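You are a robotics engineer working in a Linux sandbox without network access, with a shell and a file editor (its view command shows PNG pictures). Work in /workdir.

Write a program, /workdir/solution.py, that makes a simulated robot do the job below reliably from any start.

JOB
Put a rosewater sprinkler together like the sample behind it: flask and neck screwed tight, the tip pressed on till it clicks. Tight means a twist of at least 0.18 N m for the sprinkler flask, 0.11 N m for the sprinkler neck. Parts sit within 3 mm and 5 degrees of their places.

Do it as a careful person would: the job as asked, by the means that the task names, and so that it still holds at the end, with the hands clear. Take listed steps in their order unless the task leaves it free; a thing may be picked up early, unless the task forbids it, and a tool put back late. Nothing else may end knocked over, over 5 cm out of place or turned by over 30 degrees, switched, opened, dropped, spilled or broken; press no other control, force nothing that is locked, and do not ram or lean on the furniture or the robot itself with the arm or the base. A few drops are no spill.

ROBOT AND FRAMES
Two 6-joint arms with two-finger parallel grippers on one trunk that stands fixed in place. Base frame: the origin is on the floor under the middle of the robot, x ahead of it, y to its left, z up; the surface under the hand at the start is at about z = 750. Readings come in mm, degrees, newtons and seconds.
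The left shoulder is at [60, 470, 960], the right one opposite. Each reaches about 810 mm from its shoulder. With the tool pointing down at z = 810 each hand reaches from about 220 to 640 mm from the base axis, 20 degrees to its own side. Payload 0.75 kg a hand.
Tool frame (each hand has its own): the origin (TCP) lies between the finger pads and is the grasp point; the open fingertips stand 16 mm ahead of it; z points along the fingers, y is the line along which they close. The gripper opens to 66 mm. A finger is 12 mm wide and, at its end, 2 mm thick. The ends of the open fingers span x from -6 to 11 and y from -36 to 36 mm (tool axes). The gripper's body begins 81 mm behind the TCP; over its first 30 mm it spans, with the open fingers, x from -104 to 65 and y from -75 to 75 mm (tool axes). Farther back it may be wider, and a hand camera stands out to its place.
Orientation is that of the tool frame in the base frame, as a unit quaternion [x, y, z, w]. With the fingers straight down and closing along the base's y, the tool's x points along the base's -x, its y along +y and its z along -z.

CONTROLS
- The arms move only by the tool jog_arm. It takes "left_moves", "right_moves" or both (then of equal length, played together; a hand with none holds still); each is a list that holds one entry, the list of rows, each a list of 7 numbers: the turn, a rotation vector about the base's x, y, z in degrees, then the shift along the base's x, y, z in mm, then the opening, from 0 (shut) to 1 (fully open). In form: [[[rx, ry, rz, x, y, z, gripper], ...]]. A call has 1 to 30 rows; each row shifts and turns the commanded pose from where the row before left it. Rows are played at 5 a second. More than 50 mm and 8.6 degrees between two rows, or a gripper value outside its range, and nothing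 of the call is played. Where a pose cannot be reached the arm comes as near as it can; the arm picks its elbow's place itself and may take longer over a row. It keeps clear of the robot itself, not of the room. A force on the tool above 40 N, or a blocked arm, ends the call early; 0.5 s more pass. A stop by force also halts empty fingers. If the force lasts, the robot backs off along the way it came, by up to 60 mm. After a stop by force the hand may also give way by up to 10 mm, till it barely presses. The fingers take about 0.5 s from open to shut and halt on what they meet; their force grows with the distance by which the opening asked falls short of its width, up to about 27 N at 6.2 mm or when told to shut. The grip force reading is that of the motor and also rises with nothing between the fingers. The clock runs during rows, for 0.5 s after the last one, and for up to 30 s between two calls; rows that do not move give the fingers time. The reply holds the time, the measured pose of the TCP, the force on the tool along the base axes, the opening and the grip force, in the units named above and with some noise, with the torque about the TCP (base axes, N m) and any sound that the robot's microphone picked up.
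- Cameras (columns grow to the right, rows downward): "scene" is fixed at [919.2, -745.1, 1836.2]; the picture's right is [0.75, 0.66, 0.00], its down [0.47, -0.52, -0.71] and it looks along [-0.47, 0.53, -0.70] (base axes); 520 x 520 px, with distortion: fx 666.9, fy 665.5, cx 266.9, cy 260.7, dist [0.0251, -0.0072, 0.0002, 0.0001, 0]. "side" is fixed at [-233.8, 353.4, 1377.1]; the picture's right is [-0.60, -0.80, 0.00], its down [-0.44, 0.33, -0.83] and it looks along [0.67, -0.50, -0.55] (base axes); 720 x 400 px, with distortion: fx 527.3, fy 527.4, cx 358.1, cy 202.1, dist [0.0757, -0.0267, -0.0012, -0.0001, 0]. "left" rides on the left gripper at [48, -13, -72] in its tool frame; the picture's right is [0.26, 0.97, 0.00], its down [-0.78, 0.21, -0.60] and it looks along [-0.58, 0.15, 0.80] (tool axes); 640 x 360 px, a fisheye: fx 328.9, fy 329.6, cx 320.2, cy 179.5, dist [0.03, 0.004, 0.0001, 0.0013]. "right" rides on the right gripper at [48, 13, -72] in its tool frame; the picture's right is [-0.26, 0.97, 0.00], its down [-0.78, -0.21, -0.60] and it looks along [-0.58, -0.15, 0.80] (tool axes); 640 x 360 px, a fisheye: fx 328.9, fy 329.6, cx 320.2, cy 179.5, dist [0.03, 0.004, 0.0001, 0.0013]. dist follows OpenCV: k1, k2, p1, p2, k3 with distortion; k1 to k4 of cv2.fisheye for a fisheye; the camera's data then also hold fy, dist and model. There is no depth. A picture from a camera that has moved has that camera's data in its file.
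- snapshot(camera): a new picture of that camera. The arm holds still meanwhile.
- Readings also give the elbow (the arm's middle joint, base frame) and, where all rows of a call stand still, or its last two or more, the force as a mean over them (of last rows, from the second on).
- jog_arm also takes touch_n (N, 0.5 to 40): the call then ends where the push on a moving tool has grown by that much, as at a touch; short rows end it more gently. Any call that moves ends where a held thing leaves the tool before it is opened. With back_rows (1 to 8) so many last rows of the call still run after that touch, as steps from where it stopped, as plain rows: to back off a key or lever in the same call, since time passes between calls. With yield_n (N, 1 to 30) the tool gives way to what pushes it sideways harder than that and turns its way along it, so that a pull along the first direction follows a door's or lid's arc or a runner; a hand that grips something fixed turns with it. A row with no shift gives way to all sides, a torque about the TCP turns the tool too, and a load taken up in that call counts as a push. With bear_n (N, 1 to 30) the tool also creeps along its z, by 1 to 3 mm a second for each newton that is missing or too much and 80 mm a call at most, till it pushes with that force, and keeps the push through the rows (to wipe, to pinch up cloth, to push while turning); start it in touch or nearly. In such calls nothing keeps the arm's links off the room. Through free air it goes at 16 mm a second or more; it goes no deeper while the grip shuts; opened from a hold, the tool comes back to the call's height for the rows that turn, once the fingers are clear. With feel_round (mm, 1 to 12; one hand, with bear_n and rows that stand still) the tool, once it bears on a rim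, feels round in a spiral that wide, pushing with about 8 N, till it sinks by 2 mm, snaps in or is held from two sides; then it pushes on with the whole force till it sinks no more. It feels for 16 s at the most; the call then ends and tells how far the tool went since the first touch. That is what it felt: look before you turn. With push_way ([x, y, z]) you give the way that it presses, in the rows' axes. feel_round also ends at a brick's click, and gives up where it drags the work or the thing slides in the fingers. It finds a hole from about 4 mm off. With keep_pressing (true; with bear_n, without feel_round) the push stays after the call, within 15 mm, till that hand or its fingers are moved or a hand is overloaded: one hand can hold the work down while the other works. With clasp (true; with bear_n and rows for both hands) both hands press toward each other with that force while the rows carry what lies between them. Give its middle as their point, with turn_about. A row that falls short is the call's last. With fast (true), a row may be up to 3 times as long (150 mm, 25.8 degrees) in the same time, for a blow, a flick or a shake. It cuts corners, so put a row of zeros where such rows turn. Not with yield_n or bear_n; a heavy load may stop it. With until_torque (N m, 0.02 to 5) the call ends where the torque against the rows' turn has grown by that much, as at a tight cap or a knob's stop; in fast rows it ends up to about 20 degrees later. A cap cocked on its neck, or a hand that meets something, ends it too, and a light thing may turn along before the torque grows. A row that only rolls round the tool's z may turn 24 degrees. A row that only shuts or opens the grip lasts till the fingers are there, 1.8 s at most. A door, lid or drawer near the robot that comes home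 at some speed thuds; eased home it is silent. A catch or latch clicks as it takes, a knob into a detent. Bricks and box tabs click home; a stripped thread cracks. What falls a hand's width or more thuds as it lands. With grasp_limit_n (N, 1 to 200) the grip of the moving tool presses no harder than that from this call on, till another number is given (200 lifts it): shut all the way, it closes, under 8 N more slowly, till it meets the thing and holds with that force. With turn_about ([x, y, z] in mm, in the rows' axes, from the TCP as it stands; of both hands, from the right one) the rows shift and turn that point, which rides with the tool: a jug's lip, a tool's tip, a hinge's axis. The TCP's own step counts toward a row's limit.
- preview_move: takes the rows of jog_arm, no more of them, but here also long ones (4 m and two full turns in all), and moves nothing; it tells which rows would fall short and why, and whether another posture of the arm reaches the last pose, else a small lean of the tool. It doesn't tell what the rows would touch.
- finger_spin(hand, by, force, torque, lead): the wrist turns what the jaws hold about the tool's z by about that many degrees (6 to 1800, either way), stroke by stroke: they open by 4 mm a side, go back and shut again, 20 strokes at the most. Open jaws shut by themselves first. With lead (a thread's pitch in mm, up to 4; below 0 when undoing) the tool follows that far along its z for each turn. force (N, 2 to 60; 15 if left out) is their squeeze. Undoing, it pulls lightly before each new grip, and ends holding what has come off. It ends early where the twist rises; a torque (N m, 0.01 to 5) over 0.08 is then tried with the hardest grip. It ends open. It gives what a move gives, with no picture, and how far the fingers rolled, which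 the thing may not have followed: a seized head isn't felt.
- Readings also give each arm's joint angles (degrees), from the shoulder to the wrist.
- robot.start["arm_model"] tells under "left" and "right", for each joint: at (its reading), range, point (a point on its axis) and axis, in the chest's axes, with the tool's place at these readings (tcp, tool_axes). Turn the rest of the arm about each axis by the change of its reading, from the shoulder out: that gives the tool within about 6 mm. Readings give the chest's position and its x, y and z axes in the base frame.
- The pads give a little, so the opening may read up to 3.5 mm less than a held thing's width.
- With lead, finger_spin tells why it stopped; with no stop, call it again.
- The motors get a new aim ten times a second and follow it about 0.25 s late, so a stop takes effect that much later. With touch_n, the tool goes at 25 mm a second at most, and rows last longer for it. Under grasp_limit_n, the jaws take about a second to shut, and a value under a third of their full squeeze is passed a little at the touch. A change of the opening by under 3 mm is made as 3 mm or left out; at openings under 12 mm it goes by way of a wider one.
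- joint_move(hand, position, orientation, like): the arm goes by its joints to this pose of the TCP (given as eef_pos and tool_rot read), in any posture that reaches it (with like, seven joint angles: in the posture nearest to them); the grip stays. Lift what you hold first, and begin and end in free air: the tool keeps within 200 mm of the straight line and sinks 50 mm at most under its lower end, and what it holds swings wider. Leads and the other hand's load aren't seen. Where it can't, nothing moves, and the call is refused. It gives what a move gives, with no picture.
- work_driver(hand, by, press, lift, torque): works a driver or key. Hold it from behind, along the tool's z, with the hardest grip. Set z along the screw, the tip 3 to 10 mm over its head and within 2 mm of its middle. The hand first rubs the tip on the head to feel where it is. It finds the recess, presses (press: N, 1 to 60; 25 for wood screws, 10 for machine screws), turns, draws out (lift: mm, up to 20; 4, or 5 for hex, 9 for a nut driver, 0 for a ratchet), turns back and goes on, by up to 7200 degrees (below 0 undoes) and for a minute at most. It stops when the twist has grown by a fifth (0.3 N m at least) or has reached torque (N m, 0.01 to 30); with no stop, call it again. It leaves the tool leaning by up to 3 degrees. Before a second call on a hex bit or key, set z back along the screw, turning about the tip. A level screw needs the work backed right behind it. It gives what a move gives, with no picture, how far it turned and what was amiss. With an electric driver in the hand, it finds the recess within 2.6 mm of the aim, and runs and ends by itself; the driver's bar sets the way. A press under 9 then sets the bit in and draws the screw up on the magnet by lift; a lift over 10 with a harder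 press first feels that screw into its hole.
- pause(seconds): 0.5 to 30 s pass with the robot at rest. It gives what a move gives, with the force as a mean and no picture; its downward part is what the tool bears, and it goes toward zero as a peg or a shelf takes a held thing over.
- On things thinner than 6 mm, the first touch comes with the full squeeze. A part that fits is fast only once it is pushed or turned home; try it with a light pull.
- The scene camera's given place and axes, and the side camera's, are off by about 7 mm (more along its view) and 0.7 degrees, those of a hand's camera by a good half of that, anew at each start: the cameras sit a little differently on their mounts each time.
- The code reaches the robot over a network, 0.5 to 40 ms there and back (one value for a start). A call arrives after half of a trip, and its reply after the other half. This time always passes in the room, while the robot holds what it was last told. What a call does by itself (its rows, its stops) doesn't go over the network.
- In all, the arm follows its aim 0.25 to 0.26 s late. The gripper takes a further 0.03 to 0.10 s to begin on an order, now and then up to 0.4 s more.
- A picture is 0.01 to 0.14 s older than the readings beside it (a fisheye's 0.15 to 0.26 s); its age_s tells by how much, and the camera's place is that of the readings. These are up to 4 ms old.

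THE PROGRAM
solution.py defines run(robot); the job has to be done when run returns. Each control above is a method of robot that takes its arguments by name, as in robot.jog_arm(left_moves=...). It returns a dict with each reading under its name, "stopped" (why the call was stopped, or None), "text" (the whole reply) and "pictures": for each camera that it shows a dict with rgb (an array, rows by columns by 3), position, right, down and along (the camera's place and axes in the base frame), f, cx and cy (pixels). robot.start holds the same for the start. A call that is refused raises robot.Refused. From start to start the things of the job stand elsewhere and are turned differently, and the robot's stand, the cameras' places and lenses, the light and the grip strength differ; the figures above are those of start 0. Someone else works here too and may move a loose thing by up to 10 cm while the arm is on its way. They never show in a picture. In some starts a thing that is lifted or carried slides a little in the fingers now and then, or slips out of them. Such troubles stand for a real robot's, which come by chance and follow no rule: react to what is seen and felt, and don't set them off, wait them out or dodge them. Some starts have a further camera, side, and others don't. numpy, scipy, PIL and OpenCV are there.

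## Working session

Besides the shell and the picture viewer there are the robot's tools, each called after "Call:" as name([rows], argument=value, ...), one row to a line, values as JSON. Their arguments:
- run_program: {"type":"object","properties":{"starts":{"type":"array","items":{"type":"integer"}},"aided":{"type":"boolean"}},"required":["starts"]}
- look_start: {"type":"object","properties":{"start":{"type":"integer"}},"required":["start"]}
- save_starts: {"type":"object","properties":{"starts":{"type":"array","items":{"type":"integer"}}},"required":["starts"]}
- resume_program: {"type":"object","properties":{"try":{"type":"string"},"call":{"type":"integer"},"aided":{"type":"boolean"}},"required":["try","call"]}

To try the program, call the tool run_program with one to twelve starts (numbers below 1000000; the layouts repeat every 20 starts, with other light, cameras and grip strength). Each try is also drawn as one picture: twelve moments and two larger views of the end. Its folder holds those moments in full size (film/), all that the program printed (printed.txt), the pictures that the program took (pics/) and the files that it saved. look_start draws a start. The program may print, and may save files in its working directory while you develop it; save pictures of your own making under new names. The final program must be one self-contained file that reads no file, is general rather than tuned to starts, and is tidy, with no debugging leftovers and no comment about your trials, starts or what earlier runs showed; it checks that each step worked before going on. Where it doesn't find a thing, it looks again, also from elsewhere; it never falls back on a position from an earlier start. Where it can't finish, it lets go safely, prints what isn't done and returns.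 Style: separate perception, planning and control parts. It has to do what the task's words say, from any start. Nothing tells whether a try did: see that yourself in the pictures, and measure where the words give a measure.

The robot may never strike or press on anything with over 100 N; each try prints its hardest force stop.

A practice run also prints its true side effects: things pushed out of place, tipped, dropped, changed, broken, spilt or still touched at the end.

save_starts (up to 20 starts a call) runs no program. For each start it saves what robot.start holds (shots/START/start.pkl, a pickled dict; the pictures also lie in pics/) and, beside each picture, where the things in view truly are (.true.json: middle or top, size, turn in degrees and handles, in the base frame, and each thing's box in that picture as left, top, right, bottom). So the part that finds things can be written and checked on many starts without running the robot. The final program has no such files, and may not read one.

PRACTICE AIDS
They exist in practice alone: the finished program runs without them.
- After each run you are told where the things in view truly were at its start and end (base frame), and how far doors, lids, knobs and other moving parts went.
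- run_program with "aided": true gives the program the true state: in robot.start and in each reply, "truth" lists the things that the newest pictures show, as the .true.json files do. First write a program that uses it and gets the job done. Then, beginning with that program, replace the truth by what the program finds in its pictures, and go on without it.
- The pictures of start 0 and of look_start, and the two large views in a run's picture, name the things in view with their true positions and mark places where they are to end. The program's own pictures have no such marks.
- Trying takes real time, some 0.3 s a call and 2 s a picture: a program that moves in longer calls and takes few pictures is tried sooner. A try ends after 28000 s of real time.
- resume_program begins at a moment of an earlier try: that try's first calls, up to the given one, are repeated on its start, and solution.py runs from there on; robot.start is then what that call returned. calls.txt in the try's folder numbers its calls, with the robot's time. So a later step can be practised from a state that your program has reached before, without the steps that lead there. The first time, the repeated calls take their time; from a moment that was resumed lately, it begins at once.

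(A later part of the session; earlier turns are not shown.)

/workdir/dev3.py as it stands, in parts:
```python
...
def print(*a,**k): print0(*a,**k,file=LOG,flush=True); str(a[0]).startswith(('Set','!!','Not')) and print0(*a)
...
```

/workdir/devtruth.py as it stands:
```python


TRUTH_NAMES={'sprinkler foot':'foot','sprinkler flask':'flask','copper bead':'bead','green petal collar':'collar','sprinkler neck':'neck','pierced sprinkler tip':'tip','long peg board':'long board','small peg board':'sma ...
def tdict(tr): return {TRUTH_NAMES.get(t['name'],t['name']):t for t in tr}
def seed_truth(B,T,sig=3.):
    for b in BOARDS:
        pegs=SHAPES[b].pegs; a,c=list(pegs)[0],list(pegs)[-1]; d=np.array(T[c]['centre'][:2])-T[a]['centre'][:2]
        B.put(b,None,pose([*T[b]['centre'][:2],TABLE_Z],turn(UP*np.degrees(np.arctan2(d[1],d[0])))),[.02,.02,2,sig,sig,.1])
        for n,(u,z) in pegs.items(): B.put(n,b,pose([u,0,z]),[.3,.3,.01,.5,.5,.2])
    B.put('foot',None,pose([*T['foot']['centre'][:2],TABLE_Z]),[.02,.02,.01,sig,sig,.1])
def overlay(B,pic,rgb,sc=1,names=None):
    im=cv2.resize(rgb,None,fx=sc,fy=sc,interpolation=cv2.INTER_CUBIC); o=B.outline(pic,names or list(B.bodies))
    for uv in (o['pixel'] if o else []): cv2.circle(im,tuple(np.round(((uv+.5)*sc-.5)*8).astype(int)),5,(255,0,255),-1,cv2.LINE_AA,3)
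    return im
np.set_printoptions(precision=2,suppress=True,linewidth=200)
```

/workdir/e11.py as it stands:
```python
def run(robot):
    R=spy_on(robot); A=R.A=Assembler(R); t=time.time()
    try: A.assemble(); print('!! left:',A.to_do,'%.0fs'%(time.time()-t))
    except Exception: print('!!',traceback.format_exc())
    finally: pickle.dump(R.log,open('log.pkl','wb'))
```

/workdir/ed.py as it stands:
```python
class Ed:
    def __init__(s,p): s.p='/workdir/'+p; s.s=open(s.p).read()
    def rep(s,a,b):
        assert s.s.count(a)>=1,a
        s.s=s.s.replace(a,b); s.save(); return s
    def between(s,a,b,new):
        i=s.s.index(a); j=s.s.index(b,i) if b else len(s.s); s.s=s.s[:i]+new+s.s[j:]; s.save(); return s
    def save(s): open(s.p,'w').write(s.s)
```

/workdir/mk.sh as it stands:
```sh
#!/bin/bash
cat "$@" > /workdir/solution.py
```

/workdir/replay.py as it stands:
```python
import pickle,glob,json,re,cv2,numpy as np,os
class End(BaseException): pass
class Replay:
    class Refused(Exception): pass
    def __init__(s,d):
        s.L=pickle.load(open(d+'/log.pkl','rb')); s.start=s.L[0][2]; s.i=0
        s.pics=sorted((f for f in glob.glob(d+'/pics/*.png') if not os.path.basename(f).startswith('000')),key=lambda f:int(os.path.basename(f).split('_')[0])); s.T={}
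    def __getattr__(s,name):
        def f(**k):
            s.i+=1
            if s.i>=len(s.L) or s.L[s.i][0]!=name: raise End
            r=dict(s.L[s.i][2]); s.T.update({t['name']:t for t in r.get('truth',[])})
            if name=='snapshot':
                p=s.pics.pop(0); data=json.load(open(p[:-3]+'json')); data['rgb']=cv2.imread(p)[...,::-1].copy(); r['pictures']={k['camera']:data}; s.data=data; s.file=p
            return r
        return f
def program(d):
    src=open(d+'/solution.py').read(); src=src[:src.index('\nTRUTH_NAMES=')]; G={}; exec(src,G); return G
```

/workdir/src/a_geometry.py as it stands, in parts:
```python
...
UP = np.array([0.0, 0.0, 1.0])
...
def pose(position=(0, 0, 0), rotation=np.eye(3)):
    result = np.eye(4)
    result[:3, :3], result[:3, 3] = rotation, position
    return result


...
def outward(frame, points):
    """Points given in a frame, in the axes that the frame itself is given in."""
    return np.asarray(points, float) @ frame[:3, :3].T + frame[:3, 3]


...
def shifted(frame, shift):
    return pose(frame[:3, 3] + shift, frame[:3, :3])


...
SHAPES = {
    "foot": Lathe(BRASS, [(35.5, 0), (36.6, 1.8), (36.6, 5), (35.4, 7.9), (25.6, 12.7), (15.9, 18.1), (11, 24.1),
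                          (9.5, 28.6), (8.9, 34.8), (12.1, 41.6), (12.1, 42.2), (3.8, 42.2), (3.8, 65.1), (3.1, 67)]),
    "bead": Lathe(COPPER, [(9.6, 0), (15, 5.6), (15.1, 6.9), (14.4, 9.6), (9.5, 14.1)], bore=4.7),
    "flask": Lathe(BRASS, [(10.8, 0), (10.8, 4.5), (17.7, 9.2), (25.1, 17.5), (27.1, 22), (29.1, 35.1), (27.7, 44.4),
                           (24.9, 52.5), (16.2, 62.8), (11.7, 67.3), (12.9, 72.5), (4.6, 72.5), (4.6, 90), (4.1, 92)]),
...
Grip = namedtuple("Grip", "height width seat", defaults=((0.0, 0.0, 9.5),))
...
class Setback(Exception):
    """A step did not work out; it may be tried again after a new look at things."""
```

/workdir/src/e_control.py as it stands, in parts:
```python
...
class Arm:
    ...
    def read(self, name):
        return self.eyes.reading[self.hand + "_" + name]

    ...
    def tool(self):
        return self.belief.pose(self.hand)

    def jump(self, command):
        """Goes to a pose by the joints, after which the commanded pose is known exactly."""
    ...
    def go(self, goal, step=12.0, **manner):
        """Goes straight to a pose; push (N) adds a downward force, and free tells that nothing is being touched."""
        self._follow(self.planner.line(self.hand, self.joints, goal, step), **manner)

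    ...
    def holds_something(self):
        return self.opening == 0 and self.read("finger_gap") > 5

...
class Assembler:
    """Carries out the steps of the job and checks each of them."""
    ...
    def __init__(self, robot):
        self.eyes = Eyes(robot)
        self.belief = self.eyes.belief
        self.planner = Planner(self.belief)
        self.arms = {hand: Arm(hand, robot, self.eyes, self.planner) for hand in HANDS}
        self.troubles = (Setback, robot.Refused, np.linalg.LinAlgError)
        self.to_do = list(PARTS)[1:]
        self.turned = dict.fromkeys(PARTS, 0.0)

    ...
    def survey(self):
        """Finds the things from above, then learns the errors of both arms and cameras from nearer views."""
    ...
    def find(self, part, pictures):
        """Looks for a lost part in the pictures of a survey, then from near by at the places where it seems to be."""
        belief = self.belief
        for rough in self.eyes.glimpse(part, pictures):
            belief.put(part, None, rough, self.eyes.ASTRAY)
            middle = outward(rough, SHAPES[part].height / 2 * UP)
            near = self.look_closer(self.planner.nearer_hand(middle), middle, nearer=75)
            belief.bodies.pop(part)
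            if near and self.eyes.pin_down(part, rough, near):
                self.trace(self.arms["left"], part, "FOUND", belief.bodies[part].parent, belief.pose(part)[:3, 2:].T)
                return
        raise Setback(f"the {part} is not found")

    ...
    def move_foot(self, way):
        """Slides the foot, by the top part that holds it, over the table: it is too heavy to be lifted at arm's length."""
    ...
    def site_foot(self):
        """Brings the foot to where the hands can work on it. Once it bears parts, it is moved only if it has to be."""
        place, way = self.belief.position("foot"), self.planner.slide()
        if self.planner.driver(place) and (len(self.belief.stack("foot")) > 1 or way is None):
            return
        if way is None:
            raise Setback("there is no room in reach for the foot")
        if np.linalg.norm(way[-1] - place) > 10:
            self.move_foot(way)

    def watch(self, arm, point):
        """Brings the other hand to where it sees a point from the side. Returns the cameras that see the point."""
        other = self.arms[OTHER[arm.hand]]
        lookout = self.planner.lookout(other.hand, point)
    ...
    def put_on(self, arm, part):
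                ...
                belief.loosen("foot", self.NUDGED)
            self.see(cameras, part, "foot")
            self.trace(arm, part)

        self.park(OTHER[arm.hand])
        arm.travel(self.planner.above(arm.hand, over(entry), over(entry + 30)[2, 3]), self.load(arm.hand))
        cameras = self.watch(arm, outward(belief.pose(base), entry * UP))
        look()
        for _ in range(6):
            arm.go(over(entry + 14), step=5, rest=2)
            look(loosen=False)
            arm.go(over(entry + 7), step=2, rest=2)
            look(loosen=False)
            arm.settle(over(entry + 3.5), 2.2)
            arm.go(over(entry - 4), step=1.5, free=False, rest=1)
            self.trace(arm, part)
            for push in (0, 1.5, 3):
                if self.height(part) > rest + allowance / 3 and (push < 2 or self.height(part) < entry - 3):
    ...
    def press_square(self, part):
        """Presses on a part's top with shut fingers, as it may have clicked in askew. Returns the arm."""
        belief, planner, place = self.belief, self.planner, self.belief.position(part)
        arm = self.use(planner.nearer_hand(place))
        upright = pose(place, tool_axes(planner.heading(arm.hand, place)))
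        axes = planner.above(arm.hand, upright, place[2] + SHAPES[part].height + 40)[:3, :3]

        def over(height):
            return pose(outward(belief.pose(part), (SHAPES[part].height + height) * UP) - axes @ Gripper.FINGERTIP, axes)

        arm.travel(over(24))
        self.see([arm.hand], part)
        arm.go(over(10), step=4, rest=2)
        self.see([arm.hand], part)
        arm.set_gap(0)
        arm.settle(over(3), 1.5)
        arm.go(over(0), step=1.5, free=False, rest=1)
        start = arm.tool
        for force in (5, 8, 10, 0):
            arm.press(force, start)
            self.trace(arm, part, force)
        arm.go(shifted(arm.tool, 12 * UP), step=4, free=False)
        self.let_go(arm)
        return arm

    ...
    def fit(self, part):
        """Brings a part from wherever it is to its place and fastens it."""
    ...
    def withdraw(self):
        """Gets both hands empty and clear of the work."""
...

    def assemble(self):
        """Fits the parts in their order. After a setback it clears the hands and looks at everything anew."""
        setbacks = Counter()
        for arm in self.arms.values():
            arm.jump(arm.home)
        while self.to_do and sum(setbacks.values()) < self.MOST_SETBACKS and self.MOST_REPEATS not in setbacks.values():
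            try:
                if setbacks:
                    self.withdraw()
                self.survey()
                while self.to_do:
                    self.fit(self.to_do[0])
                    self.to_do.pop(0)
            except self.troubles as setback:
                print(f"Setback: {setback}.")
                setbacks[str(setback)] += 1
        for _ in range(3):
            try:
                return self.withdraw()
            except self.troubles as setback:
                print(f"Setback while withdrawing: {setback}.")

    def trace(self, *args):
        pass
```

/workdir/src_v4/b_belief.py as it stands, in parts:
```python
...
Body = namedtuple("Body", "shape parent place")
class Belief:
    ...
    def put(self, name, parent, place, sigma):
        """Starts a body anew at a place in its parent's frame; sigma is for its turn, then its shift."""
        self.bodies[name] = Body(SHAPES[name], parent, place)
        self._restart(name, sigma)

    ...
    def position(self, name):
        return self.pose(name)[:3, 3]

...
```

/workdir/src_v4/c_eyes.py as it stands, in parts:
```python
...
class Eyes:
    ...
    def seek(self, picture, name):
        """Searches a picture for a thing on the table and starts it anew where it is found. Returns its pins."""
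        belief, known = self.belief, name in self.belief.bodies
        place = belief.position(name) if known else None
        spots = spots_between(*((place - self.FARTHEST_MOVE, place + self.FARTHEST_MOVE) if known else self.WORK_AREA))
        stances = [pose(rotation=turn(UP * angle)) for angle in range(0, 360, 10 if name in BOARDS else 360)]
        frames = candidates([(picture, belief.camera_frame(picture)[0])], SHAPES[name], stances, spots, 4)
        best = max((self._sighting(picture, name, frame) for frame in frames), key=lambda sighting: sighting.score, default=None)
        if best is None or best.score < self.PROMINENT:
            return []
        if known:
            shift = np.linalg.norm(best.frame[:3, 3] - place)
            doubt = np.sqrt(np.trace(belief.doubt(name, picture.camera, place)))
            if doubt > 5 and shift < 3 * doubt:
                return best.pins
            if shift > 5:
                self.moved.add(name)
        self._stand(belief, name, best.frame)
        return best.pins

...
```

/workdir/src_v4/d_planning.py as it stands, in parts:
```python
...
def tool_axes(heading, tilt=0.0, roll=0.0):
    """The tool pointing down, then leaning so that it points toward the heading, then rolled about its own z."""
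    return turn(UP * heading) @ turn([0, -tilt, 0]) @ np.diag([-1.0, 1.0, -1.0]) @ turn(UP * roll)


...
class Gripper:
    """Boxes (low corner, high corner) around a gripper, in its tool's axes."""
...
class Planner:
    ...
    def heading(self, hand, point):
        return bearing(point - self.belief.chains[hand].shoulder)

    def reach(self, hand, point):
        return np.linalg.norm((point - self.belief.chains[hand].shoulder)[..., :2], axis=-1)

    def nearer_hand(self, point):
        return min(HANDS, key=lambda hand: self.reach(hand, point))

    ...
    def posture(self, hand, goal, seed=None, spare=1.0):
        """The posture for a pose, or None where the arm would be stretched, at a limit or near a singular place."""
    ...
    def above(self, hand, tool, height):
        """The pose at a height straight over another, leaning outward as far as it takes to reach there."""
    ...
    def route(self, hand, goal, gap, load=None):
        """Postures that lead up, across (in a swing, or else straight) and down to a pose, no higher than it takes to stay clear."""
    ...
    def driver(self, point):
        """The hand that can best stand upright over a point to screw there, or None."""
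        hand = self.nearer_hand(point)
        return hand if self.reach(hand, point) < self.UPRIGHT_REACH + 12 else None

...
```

```bash
cd /workdir && python sm.py 048 | cut -c1-220 | head -70; grep -n -B14 -A3 "finds no way" runs/048_start32/dev.txt | cut -c1-200
```

```text
29 bead n9 t0 z792 | flas n13 t0 z806 17deg 0.29/14 | coll n7 t0 z878 | neck n7 t0 z889 19deg 0.21/20 | tip n5 t0 z979
30 bead n7 t0 z792 | flas n7 t0 z806 20deg 0.29/14 | coll n8 t0 z878 | neck n8 t0 z889 16deg 0.18/12 | tip n7 t0 z979
32 bead n15 t0 z792 | flas n13 t0 z806 37deg 0.29/21 | coll n9 t0 z878 | neck n17 t0 z889 17deg 0.18/13 | 
      Setback: the left hand finds no way.
    | 
      Setback: the left hand finds no way.
    | tip n26 t0 z979
33 bead n15 t0 z792 | flas n7 t0 z806 19deg 0.28/10 | coll n8 t0 z878 | neck n5 t0 z889 15deg 0.19/10 | tip n26 t0 z979
34 
      !#68 stopped in row 7 (right hand): the held thing left the tool; the commanded pose is now the measured one
    | 
      Setback: the right arm was stopped: stopped in row 7 (right hand): the held thing left the tool; the commanded pose is now the measured one.
    | bead n8 t0 z792 | flas n6 t0 z806 22deg 0.26/18 | coll n7 t0 z878 | neck n8 t0 z889 21deg 0.18/19 | tip n7 t0 z979
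35 bead n7 t0 z792 | flas n6 t0 z806 19deg 0.28/9 | coll n7 t0 z878 | neck n8 t0 z889 15deg 0.18/11 | tip n5 t0 z979
36 bead n7 t0 z792 | flas n6 t0 z806 18deg 0.30/10 | coll n7 t0 z878 | neck n8 t0 z889 18deg 0.20/15 | tip n6 t0 z979
37 bead n7 t0 z792 | flas n6 t0 z806 39deg 0.29/19 | coll n7 t0 z878 | neck n5 t0 z889 20deg 0.16/20 | tip n12 t0 z979
38 
      !! slid bead [ 0.5  0.1 -0.6] 2deg #87
    | bead n7 t0 z792 | flas n8 t0 z806 21deg 0.24/19 | coll n7 t0 z878 | neck n5 t0 z889 20deg 0.19/15 | tip n5 t0 z979
39 bead n7 t0 z792 | 
      MOVED #133 foot [324.0, 50.0, 783.0] [320.0, 52.0, 784.0] -6.0 0 hand [-2.  4. 66.]
    | flas n7 t0 z806 19deg 0.28/12 | coll n7 t0 z878 | neck n5 t0 z889 33deg 0.20/16 | tip n14 t0 z979
295-  look 163 #597 l samp:0.21 neck:0.44 tip:0.27  hold [11.05 -0.16 24.12] [-29.12   1.19]
296-  look 164 #598 r coll:0.18 flas:0.50 samp:0.27 neck:0.47 tip:0.31 fing:0.60 
297-     tip #598 rel [ -0.12  -0.84 103.94] tilt 1.1 z 1019.9 roll -1.8 lag 1.0 F [-0.7, 1.3, 0.9] Tz 0.01 gap 26.0 T y95 t1 z992 fy39
298-     tip #601 rel [ 2.62 -1.25 98.75] tilt 0.4 z 1014.7 roll -0.5 lag 1.2 F [1.4, -0.5, 7.1] Tz 0.04 gap 26.0 T y95 t0 z988 fy39
299-     tip #602 rel [-0.21 -0.65 98.23] tilt 0.2 z 1014.2 roll -0.2 lag 0.9 F [7.6, -7.2, 0.3] Tz 0.0 gap 26.0 T y95 t1 z987 fy39
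300-     tip #603 rel [ 0.24 -0.03 96.3 ] tilt 0.3 z 1012.3 roll -0.3 lag 0.8 F [-0.8, 0.2, 4.9] Tz 0.03 gap 26.0 T y95 t2 z985 fy39
301-  look 165 #604 l samp:0.20 neck:0.46 tip:0.30  hold [12.25 -0.14 23.43] [-32.74   0.61]
302-  look 166 #605 r coll:0.20 flas:0.50 samp:0.28 neck:0.50 tip:0.20 fing:0.60 
303-     tip #605 rel [-0.1   0.47 96.64] tilt 4.5 z 1012.7 roll -0.3 lag 0.8 F [-0.8, 0.2, 4.9] Tz 0.03 gap 26.0 T y95 t2 z985 fy39
304-== press_home tip left #605
305-     tip #606 rel [ 0.   0.  96.5] tilt 0.0 z 1010.1 roll -0.3 lag 0.9 F [-1.2, 0.7, 8.3] Tz -0.01 gap 26.0 6 T y96 t1 z983 fy39
306-     tip #607 rel [ 0.   0.  96.5] tilt 0.0 z 1008.9 roll -0.3 lag 1.0 F [1.4, -0.1, 16.4] Tz 0.03 gap 26.0 9 T y96 t1 z982 fy39
307-   !#608 heard: snap
308-     tip #608 rel [ 0.   0.  96.5] tilt 0.0 z 1005.3 roll -0.4 lag 1.1 F [2.0, -2.2, 19.4] Tz 0.0 gap 26.0 11 T y96 t1 z979 fy39
309:Setback: the left hand finds no way.
310-== withdraw #613
311-== survey #618
312-  look 167 #620 l smal:0.51 coll:0.23 flas:0.38 foot:0.34 samp:0.26 long:0.49 neck:0.44 tip:0.35 fing:0.57 
313-  look 168 #622 l smal:0.52 flas:0.38 foot:0.36 long:0.34 neck:0.43 tip:0.28 fing:0.59 
314-  look 169 #626 r smal:0.50 long:0.46 fing:0.61 
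315-  look 170 #628 r smal:0.44 long:0.47 fing:0.67 
316-  look 171 #633 r smal:0.50 coll:0.24 flas:0.43 foot:0.36 samp:0.27 long:0.60 neck:0.41 fing:0.67 
317-  look 172 #636 r smal:0.56 long:0.52 fing:0.68 
318-  look 173 #639 r coll:0.18 flas:0.35 foot:0.34 samp:0.25 long:0.41 neck:0.52 fing:0.60 
319-  look 174 #642 l smal:0.48 coll:0.11 flas:0.34 foot:0.27 samp:0.25 long:0.29 neck:0.43 fing:0.58 
320-  look 175 #645 l smal:0.54 coll:0.21 flas:0.38 foot:0.25 samp:0.22 long:0.43 neck:0.44 fing:0.47 
321:Setback: the left hand finds no way.
322-== withdraw #645
323-== survey #650
324-  look 176 #652 l smal:0.50 coll:0.20 flas:0.38 foot:0.39 samp:0.25 long:0.50 neck:0.44 tip:0.29 fing:0.56 
```

```bash
cd /workdir && sed -n 322,380p runs/048_start32/dev.txt | cut -c1-200; sed -n 605,622p runs/048_start32/calls.txt | cut -c1-200; cat state.py | head -60
```

```text
== withdraw #645
== survey #650
  look 176 #652 l smal:0.50 coll:0.20 flas:0.38 foot:0.39 samp:0.25 long:0.50 neck:0.44 tip:0.29 fing:0.56 
  look 177 #654 l smal:0.49 flas:0.36 foot:0.32 long:0.33 neck:0.41 tip:0.27 fing:0.56 
  look 178 #658 r smal:0.48 long:0.46 fing:0.59 
  look 179 #660 r smal:0.44 long:0.47 fing:0.67 
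  look 180 #665 r smal:0.50 coll:0.25 flas:0.41 foot:0.39 samp:0.29 long:0.60 neck:0.42 fing:0.68 
  look 181 #668 r smal:0.55 long:0.51 fing:0.68 
  look 182 #671 r coll:0.20 flas:0.40 foot:0.47 samp:0.26 long:0.52 neck:0.50 tip:0.25 fing:0.60 
  look 183 #675 l smal:0.46 coll:0.20 flas:0.34 foot:0.29 samp:0.26 long:0.32 neck:0.42 fing:0.56 
  look 184 #678 l smal:0.53 coll:0.26 flas:0.37 foot:0.25 samp:0.22 long:0.43 neck:0.46 fing:0.50 
  look 185 #681 l samp:0.29 long:0.49 neck:0.29 tip:0.30 fing:0.53 
  look 186 #683 l coll:0.24 samp:0.28 long:0.49 neck:0.32 tip:0.32 fing:0.53 
     tip #690 rel [-0.4   0.35 89.81] tilt 1.3 z 1024.8 roll -1.2 lag 0.5 F [-0.9, 0.4, 8.6] Tz -0.03 gap 0.0 5 T y96 t0 z979 fy39
     tip #691 rel [-0.4   0.35 89.81] tilt 1.3 z 1024.8 roll -1.1 lag 0.5 F [-3.7, 4.8, 13.3] Tz -0.05 gap 0.0 8 T y96 t0 z979 fy39
     tip #692 rel [-0.4   0.35 89.81] tilt 1.3 z 1024.8 roll -1.1 lag 0.4 F [7.0, -5.9, 23.2] Tz 0.02 gap 0.0 10 T y96 t0 z979 fy39
     tip #693 rel [-0.4   0.35 89.81] tilt 1.3 z 1025.0 roll -1.0 lag 0.3 F [-3.3, 4.3, 0.5] Tz -0.05 gap 0.0 0 T y96 t0 z979 fy39
  look 187 #699 l coll:0.19 samp:0.27 long:0.47 neck:0.29 tip:0.32 
  look 188 #700 r coll:0.22 flas:0.48 samp:0.26 neck:0.41 tip:0.30 fing:0.65 
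     tip #700 rel [-0.39  0.08 89.77] tilt 0.9 z 1037.9 roll -1.0 lag 0.5 F [3.2, -4.5, 3.2] Tz 0.04 gap 26.0 FITTED T y96 t0 z979 fy39
== withdraw #700
!! left: [] 814s
605 855.5 s snapshot
606 856.7 s jog_arm
607 857.6 s jog_arm
608 858.5 s jog_arm
609 859.5 s jog_arm
610 861.0 s jog_arm
611 862.1 s jog_arm
612 863.4 s jog_arm
613 869.8 s jog_arm
614 870.7 s jog_arm
615 872.2 s jog_arm
616 873.2 s jog_arm
617 874.5 s jog_arm
618 880.0 s jog_arm
619 884.7 s jog_arm
620 884.8 s snapshot
621 888.8 s jog_arm
622 888.8 s snapshot
# python state.py 040_start19 543 [more calls]  -> st/040_start19_543.py (embedded state for resumed dev programs)
import sys,pickle,base64,zlib,os
from replay import *
d='runs/'+sys.argv[1]; calls=sorted(map(int,sys.argv[2:])); G=program(d); R=Replay(d); A=G['Assembler'](R); os.makedirs('st',exist_ok=True)
def dump():
    B=A.belief; st=dict(R.start); st['pictures']={c:{**p,'rgb':np.zeros((2,2,3),np.uint8)} for c,p in st['pictures'].items()}
    S=dict(start=st,belief={k:v for k,v in vars(B).items() if k not in('chains','bodies')},bodies={n:(b.parent,b.place) for n,b in B.bodies.items()},
      arms={h:dict(command=a.command,command_known=a.command_known,sag=a.sag,opening=a.opening,grip=a.grip and tuple(a.grip)) for h,a in A.arms.items()},
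      area=A.planner.area,edge=A.planner.table_edge,to_do=A.to_do,turned=A.turned,missing=A.eyes.missing,reading={k:v for k,v in A.eyes.reading.items() if k!='pictures'},T=R.T)
    open('st/%s_%d.py'%(sys.argv[1],R.i),'w').write('\nSTATE=%r\n'%base64.b64encode(zlib.compress(pickle.dumps(S))))
g=Replay.__getattr__
def ga(s,name):
    if s.i in calls: dump()
    if s.i>=calls[-1]: raise End
    return g(s,name)
Replay.__getattr__=ga
try: A.assemble()
except End: pass
```

```bash
cd /workdir && export OMP_NUM_THREADS=1; cat replay.py restore.py mkres.sh e21.py; (time python state.py 048_start32 605 613 645) 2>&1 | tail -5
```

```text
import pickle,glob,json,re,cv2,numpy as np,os
class End(BaseException): pass
class Replay:
    class Refused(Exception): pass
    def __init__(s,d):
        s.L=pickle.load(open(d+'/log.pkl','rb')); s.start=s.L[0][2]; s.i=0
        s.pics=sorted((f for f in glob.glob(d+'/pics/*.png') if not os.path.basename(f).startswith('000')),key=lambda f:int(os.path.basename(f).split('_')[0])); s.T={}
    def __getattr__(s,name):
        def f(**k):
            s.i+=1
            if s.i>=len(s.L) or s.L[s.i][0]!=name: raise End
            r=dict(s.L[s.i][2]); s.T.update({t['name']:t for t in r.get('truth',[])})
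            if name=='snapshot':
                p=s.pics.pop(0); data=json.load(open(p[:-3]+'json')); data['rgb']=cv2.imread(p)[...,::-1].copy(); r['pictures']={k['camera']:data}; s.data=data; s.file=p
            return r
        return f
def program(d):
    src=open(d+'/solution.py').read(); src=src[:src.index('\nTRUTH_NAMES=')]; G={}; exec(src,G); return G

def restore(robot):
    import base64,zlib
    S=pickle.loads(zlib.decompress(base64.b64decode(STATE))); R=spy_on(robot); R.start=S['start']; R.T=tdict(S['T'].values()); A=R.A=Assembler(R); B=A.belief
    vars(B).update(S['belief']); B.bodies.update({n:Body(SHAPES[n],*b) for n,b in S['bodies'].items()})
    for h,a in S['arms'].items(): vars(A.arms[h]).update(a); A.arms[h].grip=a['grip'] and Grip(*a['grip'])
    A.planner.area,A.planner.table_edge,A.to_do,A.turned,A.eyes.missing,A.eyes.reading=S['area'],S['edge'],S['to_do'],S['turned'],S['missing'],S['reading']
    return R,A,B
./mk.sh src/a_geometry.py src/b_belief.py src/c_eyes.py src/d_planning.py src/e_control.py devtruth.py dev3.py st/$1.py restore.py $2
def run(robot):
    R,A,B=restore(robot)
    try: A.fit('tip'); A.withdraw(); print('!! T',R.T['tip'])
    except Exception: print('!!',traceback.format_exc())
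Setback: the left hand finds no way.

real	1m44.497s
user	1m43.636s
sys	0m0.462s
```

```bash
cd /workdir && export OMP_NUM_THREADS=1; cat > off2.py <<'EOF'
# offline: load a saved state into current src
import sys,pickle,base64,zlib,numpy as np
src=''.join(open('/workdir/src/'+f).read() for f in 'a_geometry.py b_belief.py c_eyes.py d_planning.py e_control.py'.split())
exec(src)
np.set_printoptions(precision=2,suppress=True,linewidth=200)
def load(name):
    G={}; exec(open('/workdir/st/%s.py'%name).read(),G); S=pickle.loads(zlib.decompress(base64.b64decode(G['STATE'])))
    class R:
        start=S['start']
        class Refused(Exception): pass
    A=Assembler(R); B=A.belief
    vars(B).update(S['belief']); B.bodies.update({n:Body(SHAPES[n],*b) for n,b in S['bodies'].items()})
    for h,a in S['arms'].items(): vars(A.arms[h]).update(a); A.arms[h].grip=a['grip'] and Grip(*a['grip'])
    A.planner.area,A.planner.table_edge,A.to_do,A.turned,A.eyes.missing,A.eyes.reading=S['area'],S['edge'],S['to_do'],S['turned'],S['missing'],S['reading']
    return A,B,A.planner
EOF
cat > t38.py <<'EOF'
from off2 import *
for nm in('048_start32_613','048_start32_645'):
    A,B,P=load(nm); part='tip'; place=B.position(part); hand=P.nearer_hand(place); arm=A.arms[hand]
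    upright = pose(place, tool_axes(P.heading(arm.hand, place)))
    axes = P.above(arm.hand, upright, place[2] + SHAPES[part].height + 40)[:3, :3]
    def over(height): return pose(outward(B.pose(part), (SHAPES[part].height + height) * UP) - axes @ Gripper.FINGERTIP, axes)
    print(nm,place,hand,P.reach(hand,place),'axes',axes[:,2],'tool',arm.tool[:3,3],arm.tool[:3,2],arm.joints)
    for sp in (0,.5,.7,1): print(sp,P.posture(hand,over(24),spare=sp))
    print(over(24)[:3,3], P.route(hand,over(24),arm.read('finger_gap')) is not None)
EOF
python t38.py
```

```text
048_start32_613 [437.06 114.82 979.56] left 518.0724476546434 axes [ 0.  0. -1.] tool [ 436.21  114.35 1042.87] [ 0.38 -0.33 -0.87] [-44.3   11.92  83.19  -2.68  54.87  -0.61]
0 [-43.7   41.04  29.68  -1.03 109.2   -1.53]
0.5 None
0.7 None
1 None
[ 441.22  110.66 1048.06] False
048_start32_645 [439.06 114.56 979.71] left 519.7071164361698 axes [ 0.  0. -1.] tool [366.17 228.22 968.94] [-0.    0.01 -1.  ] [-39.2    8.64  96.99  -1.51  74.92 -43.44]
0 [-43.85  42.03  28.04  -1.11 110.04  -1.07]
0.5 None
0.7 None
1 None
[ 443.25  110.42 1048.21] False
```

```bash
cd /workdir && for s in 32 33 37 39; do d=runs/048_start$s; echo $d; awk '/== put_on .* tip/{f=1} /== press_home/{f=0} f&&/^     tip/{print}' $d/dev.txt | cut -c6-170 | sed 's/roll.*F/F/; s/Tz.*gap/gap/'; done
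```

```text
runs/048_start32
tip #546 rel [  0.39   1.26 130.18] tilt 0.2 z 1046.4 F [6.5, -6.6, 2.4] gap 26.0 T y95 t1 z1019 fy39
tip #549 rel [  0.42  -0.11 114.26] tilt 1.0 z 1030.5 F [9.3, -8.8, 2.8] gap 26.0 T y95 t1 z1003 fy39
tip #552 rel [  1.9    0.72 104.9 ] tilt 0.6 z 1021.2 F [9.9, -9.0, 1.9] gap 26.0 T y95 t1 z993 fy39
tip #556 rel [ 1.43 -1.5  99.34] tilt 0.4 z 1015.7 F [9.2, -8.5, 3.8] gap 26.0 T y95 t1 z988 fy39
tip #557 rel [ 1.27 -1.32 99.35] tilt 0.4 z 1015.7 F [6.4, -6.7, 1.0] gap 26.0 T y95 t1 z988 fy39
tip #558 rel [ 1.62 -1.3  99.15] tilt 0.7 z 1015.5 F [1.0, -0.7, 8.6] gap 26.0 T y95 t0 z988 fy39
tip #560 rel [ 2.01 -1.24 99.26] tilt 1.2 z 1015.7 F [1.0, -0.7, 8.6] gap 26.0 T y95 t0 z988 fy39
tip #563 rel [  2.49  -2.15 115.23] tilt 0.7 z 1031.6 F [-7.4, 7.8, -5.0] gap 26.0 T y95 t0 z1004 fy39
tip #566 rel [ -0.55  -2.92 114.8 ] tilt 1.3 z 1031.2 F [9.5, -9.2, 2.7] gap 26.0 T y94 t1 z1003 fy39
tip #569 rel [  0.56   0.95 106.69] tilt 0.6 z 1023.1 F [9.8, -9.4, 2.6] gap 26.0 T y95 t1 z995 fy39
tip #572 rel [ 2.42 -1.82 98.63] tilt 0.9 z 1015.0 F [4.9, -6.2, 10.5] gap 26.0 T y95 t3 z987 fy39
tip #573 rel [ 2.14 -1.62 98.65] tilt 0.8 z 1015.0 F [1.2, 0.7, 7.6] gap 26.0 T y95 t3 z986 fy39
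tip #574 rel [ 2.04 -1.33 98.65] tilt 0.8 z 1015.0 F [2.4, -2.1, 7.2] gap 26.0 T y95 t4 z986 fy39
tip #576 rel [ 1.29 -0.79 98.96] tilt 5.8 z 1015.4 F [2.4, -2.1, 7.2] gap 26.0 T y95 t4 z986 fy39
tip #579 rel [  1.14  -1.19 115.01] tilt 4.9 z 1031.3 F [-7.4, 6.5, -4.3] gap 26.0 T y95 t3 z1003 fy39
tip #582 rel [  0.     0.43 114.42] tilt 0.9 z 1030.8 F [8.5, -7.8, 2.1] gap 26.0 T y95 t2 z1003 fy39
tip #585 rel [  0.96   0.12 104.69] tilt 0.5 z 1021.1 F [0.3, 1.1, 1.1] gap 26.0 T y95 t1 z993 fy39
tip #587 rel [ 1.63 -0.92 96.82] tilt 0.5 z 1013.2 F [3.3, -3.6, 4.9] gap 26.0 T y95 t9 z983 fy39
tip #589 rel [-0.28  0.12 97.04] tilt 10.8 z 1013.4 F [3.3, -3.6, 4.9] gap 26.0 T y95 t9 z983 fy39
tip #592 rel [  0.44  -0.18 118.52] tilt 10.2 z 1034.7 F [-1.9, 1.1, -4.8] gap 26.0 T y95 t9 z1004 fy39
tip #595 rel [  0.92  -0.37 115.26] tilt 0.3 z 1031.3 F [8.0, -6.9, 1.3] gap 26.0 T y95 t1 z1004 fy39
tip #598 rel [ -0.12  -0.84 103.94] tilt 1.1 z 1019.9 F [-0.7, 1.3, 0.9] gap 26.0 T y95 t1 z992 fy39
tip #601 rel [ 2.62 -1.25 98.75] tilt 0.4 z 1014.7 F [1.4, -0.5, 7.1] gap 26.0 T y95 t0 z988 fy39
tip #602 rel [-0.21 -0.65 98.23] tilt 0.2 z 1014.2 F [7.6, -7.2, 0.3] gap 26.0 T y95 t1 z987 fy39
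tip #603 rel [ 0.24 -0.03 96.3 ] tilt 0.3 z 1012.3 F [-0.8, 0.2, 4.9] gap 26.0 T y95 t2 z985 fy39
tip #605 rel [-0.1   0.47 96.64] tilt 4.5 z 1012.7 F [-0.8, 0.2, 4.9] gap 26.0 T y95 t2 z985 fy39
runs/048_start33
tip #470 rel [ -1.47  -1.34 130.48] tilt 0.2 z 1045.5 F [-3.2, -7.7, -3.1] gap 26.0 T y93 t1 z1019 fy100
tip #473 rel [  0.4    0.98 110.43] tilt 0.3 z 1025.4 F [-1.3, -2.3, 0.2] gap 26.0 T y94 t1 z999 fy100
tip #476 rel [  2.71   1.23 109.11] tilt 0.7 z 1024.1 F [2.7, 6.0, -0.2] gap 26.0 T y94 t1 z998 fy100
tip #479 rel [-0.3   0.79 99.49] tilt 0.6 z 1014.4 F [4.8, 13.1, 3.6] gap 26.0 T y94 t1 z988 fy100
tip #480 rel [ 0.45  0.69 99.41] tilt 0.4 z 1014.4 F [-3.9, -8.1, -0.9] gap 26.0 T y94 t1 z988 fy100
tip #481 rel [ 0.58  0.68 99.34] tilt 0.5 z 1014.3 F [3.2, 6.1, 11.8] gap 26.0 T y94 t1 z988 fy100
tip #483 rel [ 0.81  0.84 99.24] tilt 0.2 z 1014.1 F [3.2, 6.1, 11.8] gap 26.0 T y94 t1 z988 fy100
tip #486 rel [  1.37   1.53 115.15] tilt 0.3 z 1030.1 F [-4.3, -10.6, -3.3] gap 26.0 T y94 t1 z1004 fy100
tip #489 rel [ -0.15  -0.08 111.65] tilt 0.7 z 1026.6 F [5.4, 12.7, 2.4] gap 26.0 T y94 t1 z1000 fy100
tip #492 rel [  0.43   0.16 106.97] tilt 0.9 z 1021.9 F [-2.3, -4.2, -0.8] gap 26.0 T y94 t0 z995 fy100
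tip #497 rel [ 1.87  1.82 99.54] tilt 0.7 z 1014.5 F [1.4, 3.0, 9.7] gap 26.0 T y94 t1 z988 fy100
tip #498 rel [ 1.17  0.76 99.39] tilt 0.4 z 1014.3 F [3.5, 5.2, 8.2] gap 26.0 T y94 t0 z988 fy100
tip #499 rel [ 1.1   0.1  99.18] tilt 0.7 z 1014.1 F [-1.1, -2.8, 5.0] gap 26.0 T y94 t1 z988 fy100
tip #501 rel [ 1.47  0.28 99.45] tilt 1.0 z 1014.3 F [-1.1, -2.8, 5.0] gap 26.0 T y94 t1 z988 fy100
tip #504 rel [  1.53   0.67 110.74] tilt 0.9 z 1025.6 F [-3.4, -6.2, -3.5] gap 26.0 T y93 t1 z999 fy100
tip #507 rel [ -0.19  -0.13 112.4 ] tilt 0.8 z 1027.3 F [6.4, 12.5, 2.4] gap 26.0 T y94 t1 z1001 fy100
tip #510 rel [ -0.09   0.65 106.76] tilt 0.9 z 1021.7 F [-4.6, -7.1, -2.9] gap 26.0 T y94 t0 z995 fy100
tip #512 rel [  0.26   1.04 100.38] tilt 0.8 z 1015.2 F [3.4, 5.2, 6.4] gap 26.0 T y95 t6 z986 fy100
tip #513 rel [  0.27   0.61 100.23] tilt 0.7 z 1015.1 F [-4.2, -7.4, -1.6] gap 26.0 T y95 t7 z986 fy100
tip #514 rel [  0.31   0.56 100.16] tilt 0.7 z 1015.0 F [-2.8, -5.4, 4.7] gap 26.0 T y95 t6 z986 fy100
tip #516 rel [-1.06  1.77 99.68] tilt 6.9 z 1014.9 F [-2.8, -5.4, 4.7] gap 26.0 T y95 t6 z986 fy100
tip #519 rel [  0.95   2.43 112.84] tilt 6.1 z 1028.0 F [0.2, 1.2, -2.9] gap 26.0 T y95 t6 z999 fy100
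tip #522 rel [  0.58  -0.58 112.54] tilt 0.9 z 1027.9 F [-4.4, -9.6, -3.5] gap 26.0 T y95 t0 z1001 fy100
tip #525 rel [  1.74   1.01 106.48] tilt 0.4 z 1021.9 F [5.8, 11.3, 2.0] gap 26.0 T y95 t0 z995 fy100
tip #530 rel [-0.14  0.34 96.48] tilt 0.2 z 1011.9 F [-1.9, -3.1, 3.8] gap 25.6 T y95 t4 z984 fy100
tip #532 rel [-0.86 -0.49 96.37] tilt 5.8 z 1011.7 F [-1.9, -3.1, 3.8] gap 25.6 T y95 t4 z984 fy100
runs/048_start37
tip #519 rel [ -2.02  -1.98 130.24] tilt 0.2 z 1045.6 F [4.9, 7.8, 1.7] gap 26.1 T y59 t0 z1019 fy22
tip #522 rel [  1.5    0.34 113.11] tilt 0.3 z 1028.4 F [-1.1, 0.0, 1.8] gap 26.1 T y59 t0 z1002 fy22
tip #525 rel [  0.43   1.26 107.18] tilt 0.4 z 1022.5 F [6.3, 9.4, 2.8] gap 26.1 T y59 t1 z996 fy22
tip #527 rel [ 1.95  0.81 99.12] tilt 0.8 z 1014.4 F [1.4, 2.2, 10.1] gap 26.1 T y59 t1 z988 fy22
tip #528 rel [ 1.46  0.33 99.01] tilt 0.7 z 1014.3 F [5.0, 5.9, 10.9] gap 26.1 T y59 t1 z988 fy22
tip #529 rel [ 1.43  0.29 99.01] tilt 0.7 z 1014.3 F [2.7, 3.4, 10.7] gap 26.1 T y59 t1 z988 fy22
tip #531 rel [ 1.37 -0.05 99.18] tilt 1.2 z 1014.4 F [2.7, 3.4, 10.7] gap 26.1 T y59 t1 z988 fy22
tip #534 rel [  1.78   0.32 114.54] tilt 0.3 z 1029.7 F [-5.9, -8.2, -4.0] gap 26.1 T y59 t1 z1003 fy22
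tip #537 rel [  0.77   0.45 112.27] tilt 0.7 z 1027.4 F [7.5, 9.7, 1.9] gap 26.1 T y59 t1 z1001 fy22
tip #540 rel [  1.31  -0.38 106.31] tilt 0.4 z 1021.5 F [6.4, 8.7, 2.0] gap 26.1 T y59 t1 z995 fy22
tip #543 rel [ 0.69  1.4  96.89] tilt 0.6 z 1012.0 F [2.4, 2.2, 7.5] gap 26.1 T y59 t0 z985 fy22
tip #545 rel [ 0.25  0.22 97.  ] tilt 0.2 z 1012.1 F [2.4, 2.2, 7.5] gap 26.1 T y59 t0 z985 fy22
runs/048_start39
tip #481 rel [  0.11  -0.13 127.31] tilt 1.5 z 1042.6 F [-2.6, -6.3, -1.7] gap 26.1 T y66 t2 z1016 fy117
tip #484 rel [ -1.06  -0.35 108.18] tilt 0.8 z 1023.6 F [-3.7, -6.7, -1.9] gap 26.1 T y67 t1 z996 fy117
tip #487 rel [  1.45   0.65 106.56] tilt 0.8 z 1021.9 F [5.8, 12.4, 1.2] gap 26.1 T y66 t0 z996 fy117
tip #492 rel [ 1.64  1.04 99.36] tilt 0.7 z 1014.7 F [1.2, 4.0, 7.6] gap 26.1 T y66 t1 z988 fy117
tip #493 rel [ 1.38  0.13 99.09] tilt 0.4 z 1014.4 F [-0.5, -4.3, 4.1] gap 26.1 T y66 t1 z988 fy117
tip #494 rel [ 0.94 -0.6  99.46] tilt 0.3 z 1014.8 F [-2.2, -5.5, 3.4] gap 26.1 T y66 t1 z988 fy117
tip #496 rel [ 1.55 -0.5  99.39] tilt 2.0 z 1014.8 F [-2.2, -5.5, 3.4] gap 26.1 T y66 t1 z988 fy117
tip #499 rel [  1.98   0.11 115.57] tilt 1.4 z 1031.0 F [-3.8, -7.4, -2.9] gap 26.1 T y66 t1 z1004 fy117
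tip #502 rel [ -0.93   0.62 113.14] tilt 0.7 z 1028.5 F [2.3, 5.7, -1.7] gap 26.1 T y67 t0 z1002 fy117
tip #505 rel [  0.11   1.5  108.46] tilt 0.7 z 1023.8 F [5.9, 10.8, 0.7] gap 26.1 T y67 t1 z997 fy117
tip #507 rel [-0.93  0.08 97.96] tilt 0.3 z 1013.3 F [5.2, 11.6, 2.4] gap 26.1 T y67 t1 z987 fy117
tip #508 rel [-0.75  0.23 97.5 ] tilt 0.4 z 1012.9 F [0.4, -1.3, 3.8] gap 26.1 T y67 t0 z986 fy117
tip #509 rel [-0.69  0.02 96.07] tilt 0.3 z 1011.4 F [1.7, 3.1, 8.0] gap 26.1 T y67 t1 z985 fy117
tip #511 rel [-0.26 -0.53 95.87] tilt 1.9 z 1011.4 F [1.7, 3.1, 8.0] gap 26.1 T y67 t1 z985 fy117
```

```bash
cd /workdir && export OMP_NUM_THREADS=1; cat > p10.py <<'EOF'
from ed import Ed
e=Ed('src/e_control.py')
e.rep('''        upright = pose(place, tool_axes(planner.heading(arm.hand, place)))
        axes = planner.above(arm.hand, upright, place[2] + SHAPES[part].height + 40)[:3, :3]

        def over(height):
            return pose(outward(belief.pose(part), (SHAPES[part].height + height) * UP) - axes @ Gripper.FINGERTIP, axes)

''','''        axes = tool_axes(planner.heading(arm.hand, place))

        def over(height):
            return pose(outward(belief.pose(part), (SHAPES[part].height + height) * UP) - axes @ Gripper.FINGERTIP, axes)

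        axes = planner.above(arm.hand, over(0), over(30)[2, 3])[:3, :3]
''')
e.rep('''        for _ in range(6):
            arm.go(over(entry + 14)''','''        for _ in range(9):
            arm.go(over(entry + 14)''')
e.rep('''            self.move_foot(way)

''','''            self.move_foot(way)
        if not self.planner.driver(self.belief.position("foot")):
            raise Setback("the foot is out of reach")

''')
EOF
python p10.py; cat > t38.py <<'EOF'
from off2 import *
for nm in('048_start32_613','048_start32_645'):
  for dx in (0,15,30,45):
    A,B,P=load(nm); B.put('foot',None,shifted(B.pose('foot'),[dx*.7,-dx*.7,0]),A.ON_TABLE); part='tip'; place=B.position(part); hand=P.nearer_hand(place); arm=A.arms[hand]
    axes = tool_axes(P.heading(arm.hand, place))
    def over(height): return pose(outward(B.pose(part), (SHAPES[part].height + height) * UP) - axes @ Gripper.FINGERTIP, axes)
    axes = P.above(arm.hand, over(0), over(30)[2, 3])[:3, :3]
    print(nm,place,hand,P.reach(hand,place),'axes',axes[:,2],P.posture(hand,over(24),spare=0), P.route(hand,over(24),arm.read('finger_gap')) is not None)
EOF
python t38.py
```

```text
048_start32_613 [437.06 114.82 979.56] left 518.0724476546434 axes [ 0.06 -0.06 -1.  ] [-43.7   33.14  43.88  -1.03  97.9   -1.53] True
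048_start32_613 [447.56 104.32 979.56] left 532.9153152055997 axes [ 0.13 -0.12 -0.98] [-43.75  31.72  46.7   -1.03  91.5   -1.53] True
048_start32_613 [458.06  93.82 979.56] left 547.7585283156201 axes [ 0.19 -0.18 -0.97] [-43.79  30.38  49.66  -1.03  84.88  -1.53] True
048_start32_613 [468.56  83.32 979.56] left 562.6020596338983 axes [ 0.19 -0.18 -0.97] [-43.83  35.21  41.35  -1.03  88.36  -1.53] True
048_start32_645 [439.06 114.56 979.71] left 519.7071164361698 axes [ 0.06 -0.06 -1.  ] [-43.85  33.71  43.09  -1.11  98.3   -1.08] True
048_start32_645 [449.56 104.06 979.71] left 534.5489687023768 axes [ 0.13 -0.12 -0.98] [-43.9   32.25  45.99  -1.11  91.86  -1.08] True
048_start32_645 [460.06  93.56 979.71] left 549.3912203586353 axes [ 0.19 -0.18 -0.97] [-43.94  30.88  49.03  -1.11  85.2   -1.08] True
048_start32_645 [470.56  83.06 979.71] left 564.2338398869094 axes [ 0.19 -0.18 -0.97] [-43.99  35.82  40.47  -1.11  88.81  -1.08] True
```

```bash
cd /workdir && ./mkres.sh 048_start32_613 e21.py
```

```text
(no output)
```

Call:
resume_program(try="048_start32", call=613, aided=true)

```text
start 32: the program ran to its end; ended at 922 s after 29 calls; force stops 0; side effects: none; picture: runs/049_start32/film.png
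truly, at the start (base frame, mm): sprinkler foot middle [447.0, 109.0, 783.0], turned 72.0 degrees; copper bead middle [399.0, -76.0, 777.0], turned 102.0 degrees; green petal collar middle [331.0, 132.0, 775.0], turned 93.0 degrees; sprinkler flask middle [326.0, 222.0, 808.0], turned 93.0 degrees; sprinkler neck middle [411.0, -135.0, 811.0], turned 102.0 degrees; pierced sprinkler tip middle [386.0, -18.0, 776.0], turned 102.0 degrees; small peg board middle [328.0, 177.0, 764.0], turned -87.0 degrees; sample sign middle [472.0, 297.0, 769.0], turned -65.0 degrees; long peg board middle [399.0, -76.0, 764.0], turned -78.0 degrees; water jug middle [400.0, -300.0, 855.0], turned -70.0 degrees; sample sprinkler middle [636.0, 330.0, 879.0], turned 123.0 degrees
truly, at the end (base frame, mm): sprinkler foot middle [437.0, 115.0, 783.0], turned 39.0 degrees; copper bead middle [437.0, 115.0, 799.0], turned 85.0 degrees; green petal collar middle [436.0, 115.0, 883.0], turned 53.0 degrees; sprinkler flask middle [437.0, 115.0, 852.0], turned -38.0 degrees; sprinkler neck middle [437.0, 115.0, 938.0], turned 98.0 degrees; pierced sprinkler tip middle [437.0, 115.0, 993.0], turned 96.0 degrees; water jug middle [400.0, -300.0, 855.0], turned -70.0 degrees; small peg board middle [328.0, 178.0, 764.0], turned -87.0 degrees; sample sign middle [472.0, 297.0, 769.0], turned -65.0 degrees; long peg board middle [399.0, -74.0, 764.0], turned -78.0 degrees
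!! T {'name': 'pierced sprinkler tip', 'centre': [437.0, 115.0, 993.0], 'size': [28.0, 28.0, 28.0], 'yaw': 96.0, 'tilt': 0, 'foot_top_z': [979.0, 1007.0]}
```

```bash
cd /workdir && export OMP_NUM_THREADS=1; cat > p11.py <<'EOF'
from ed import Ed
e=Ed('src/e_control.py')
e.rep('''        self.troubles = (Setback, robot.Refused, np.linalg.LinAlgError)
''','')
e.between('    def assemble(self):','    def trace(self','''    def assemble(self):
        """Fits the parts in their order. Whatever goes wrong, it clears the hands and looks at everything anew."""
        setbacks = Counter()
        for arm in self.arms.values():
            arm.jump(arm.home)
        while self.to_do and sum(setbacks.values()) < self.MOST_SETBACKS and self.MOST_REPEATS not in setbacks.values():
            try:
                if setbacks:
                    self.withdraw()
                self.survey()
                while self.to_do:
                    self.fit(self.to_do[0])
                    self.to_do.pop(0)
            except Exception as setback:
                print(f"Setback: {setback}.")
                self.blame(setback)
                setbacks[str(setback)] += 1

    def finish(self):
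        """Ends with the hands empty and clear of the work. Returns whether they are."""
        for _ in range(3):
            try:
                self.withdraw()
            except Exception as setback:
                print(f"Setback while withdrawing: {setback}.")
                continue
            if not any(arm.holds_something() for arm in self.arms.values()):
                return True
        return False

    def blame(self, *args):
        pass

''')
EOF
python p11.py
cat > src/f_main.py <<'EOF'


def run(robot):
    assembler = Assembler(robot)
    assembler.assemble()
    if not assembler.finish():
        print("Not done: the hands are not clear of the work.")
    if assembler.to_do:
        print(f"Not done: the sprinkler lacks its {', '.join(assembler.to_do)}.")
    else:
        print("The sprinkler is put together.")
EOF
cat > mkfinal.py <<'EOF'
import re
s=''.join(open('/workdir/src/'+f).read() for f in 'a_geometry.py b_belief.py c_eyes.py d_planning.py e_control.py'.split())
s=s[:s.index('\n    def blame(self')]
s=''.join(l for l in s.splitlines(True) if 'self.trace(' not in l and 'self.blame(' not in l)
s+=open('/workdir/src/f_main.py').read()
compile(s,'solution.py','exec'); assert 'trace(' not in s.replace('np.trace(','')
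open('/workdir/solution.py','w').write(s)
EOF
sed -i "s/A.assemble(); print/A.assemble(); A.finish(); print/" e11.py e15.py
cat >> dev3.py <<'EOF'
Assembler.blame=lambda s,e: isinstance(e,Setback) or print('!! BUG',traceback.format_exc())
EOF
python mkfinal.py; tail -50 solution.py; wc solution.py; python -m pyflakes solution.py 2>&1 | head; awk 'length>140' solution.py | wc -l
```

```text
            if not arm.holds_something():
                belief.bodies.pop(belief.held(arm.hand), None)
            if belief.held(arm.hand):
                self.rise(arm)
            else:
                self.let_go(arm)
        for hand in sorted(HANDS, key=lambda hand: (bool(belief.held(hand)), -self.arms[hand].tool[2, 3])):
            if belief.held(hand):
                self.set_down(self.arms[hand], belief.held(hand))
            self.park(hand)

    def assemble(self):
        """Fits the parts in their order. Whatever goes wrong, it clears the hands and looks at everything anew."""
        setbacks = Counter()
        for arm in self.arms.values():
            arm.jump(arm.home)
        while self.to_do and sum(setbacks.values()) < self.MOST_SETBACKS and self.MOST_REPEATS not in setbacks.values():
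            try:
                if setbacks:
                    self.withdraw()
                self.survey()
                while self.to_do:
                    self.fit(self.to_do[0])
                    self.to_do.pop(0)
            except Exception as setback:
                print(f"Setback: {setback}.")
                setbacks[str(setback)] += 1

    def finish(self):
        """Ends with the hands empty and clear of the work. Returns whether they are."""
        for _ in range(3):
            try:
                self.withdraw()
            except Exception as setback:
                print(f"Setback while withdrawing: {setback}.")
                continue
            if not any(arm.holds_something() for arm in self.arms.values()):
                return True
        return False


def run(robot):
    assembler = Assembler(robot)
    assembler.assemble()
    if not assembler.finish():
        print("Not done: the hands are not clear of the work.")
    if assembler.to_do:
        print(f"Not done: the sprinkler lacks its {', '.join(assembler.to_do)}.")
    else:
        print("The sprinkler is put together.")
  2094  12358 109047 solution.py
python3.13: No module named pyflakes
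3
```

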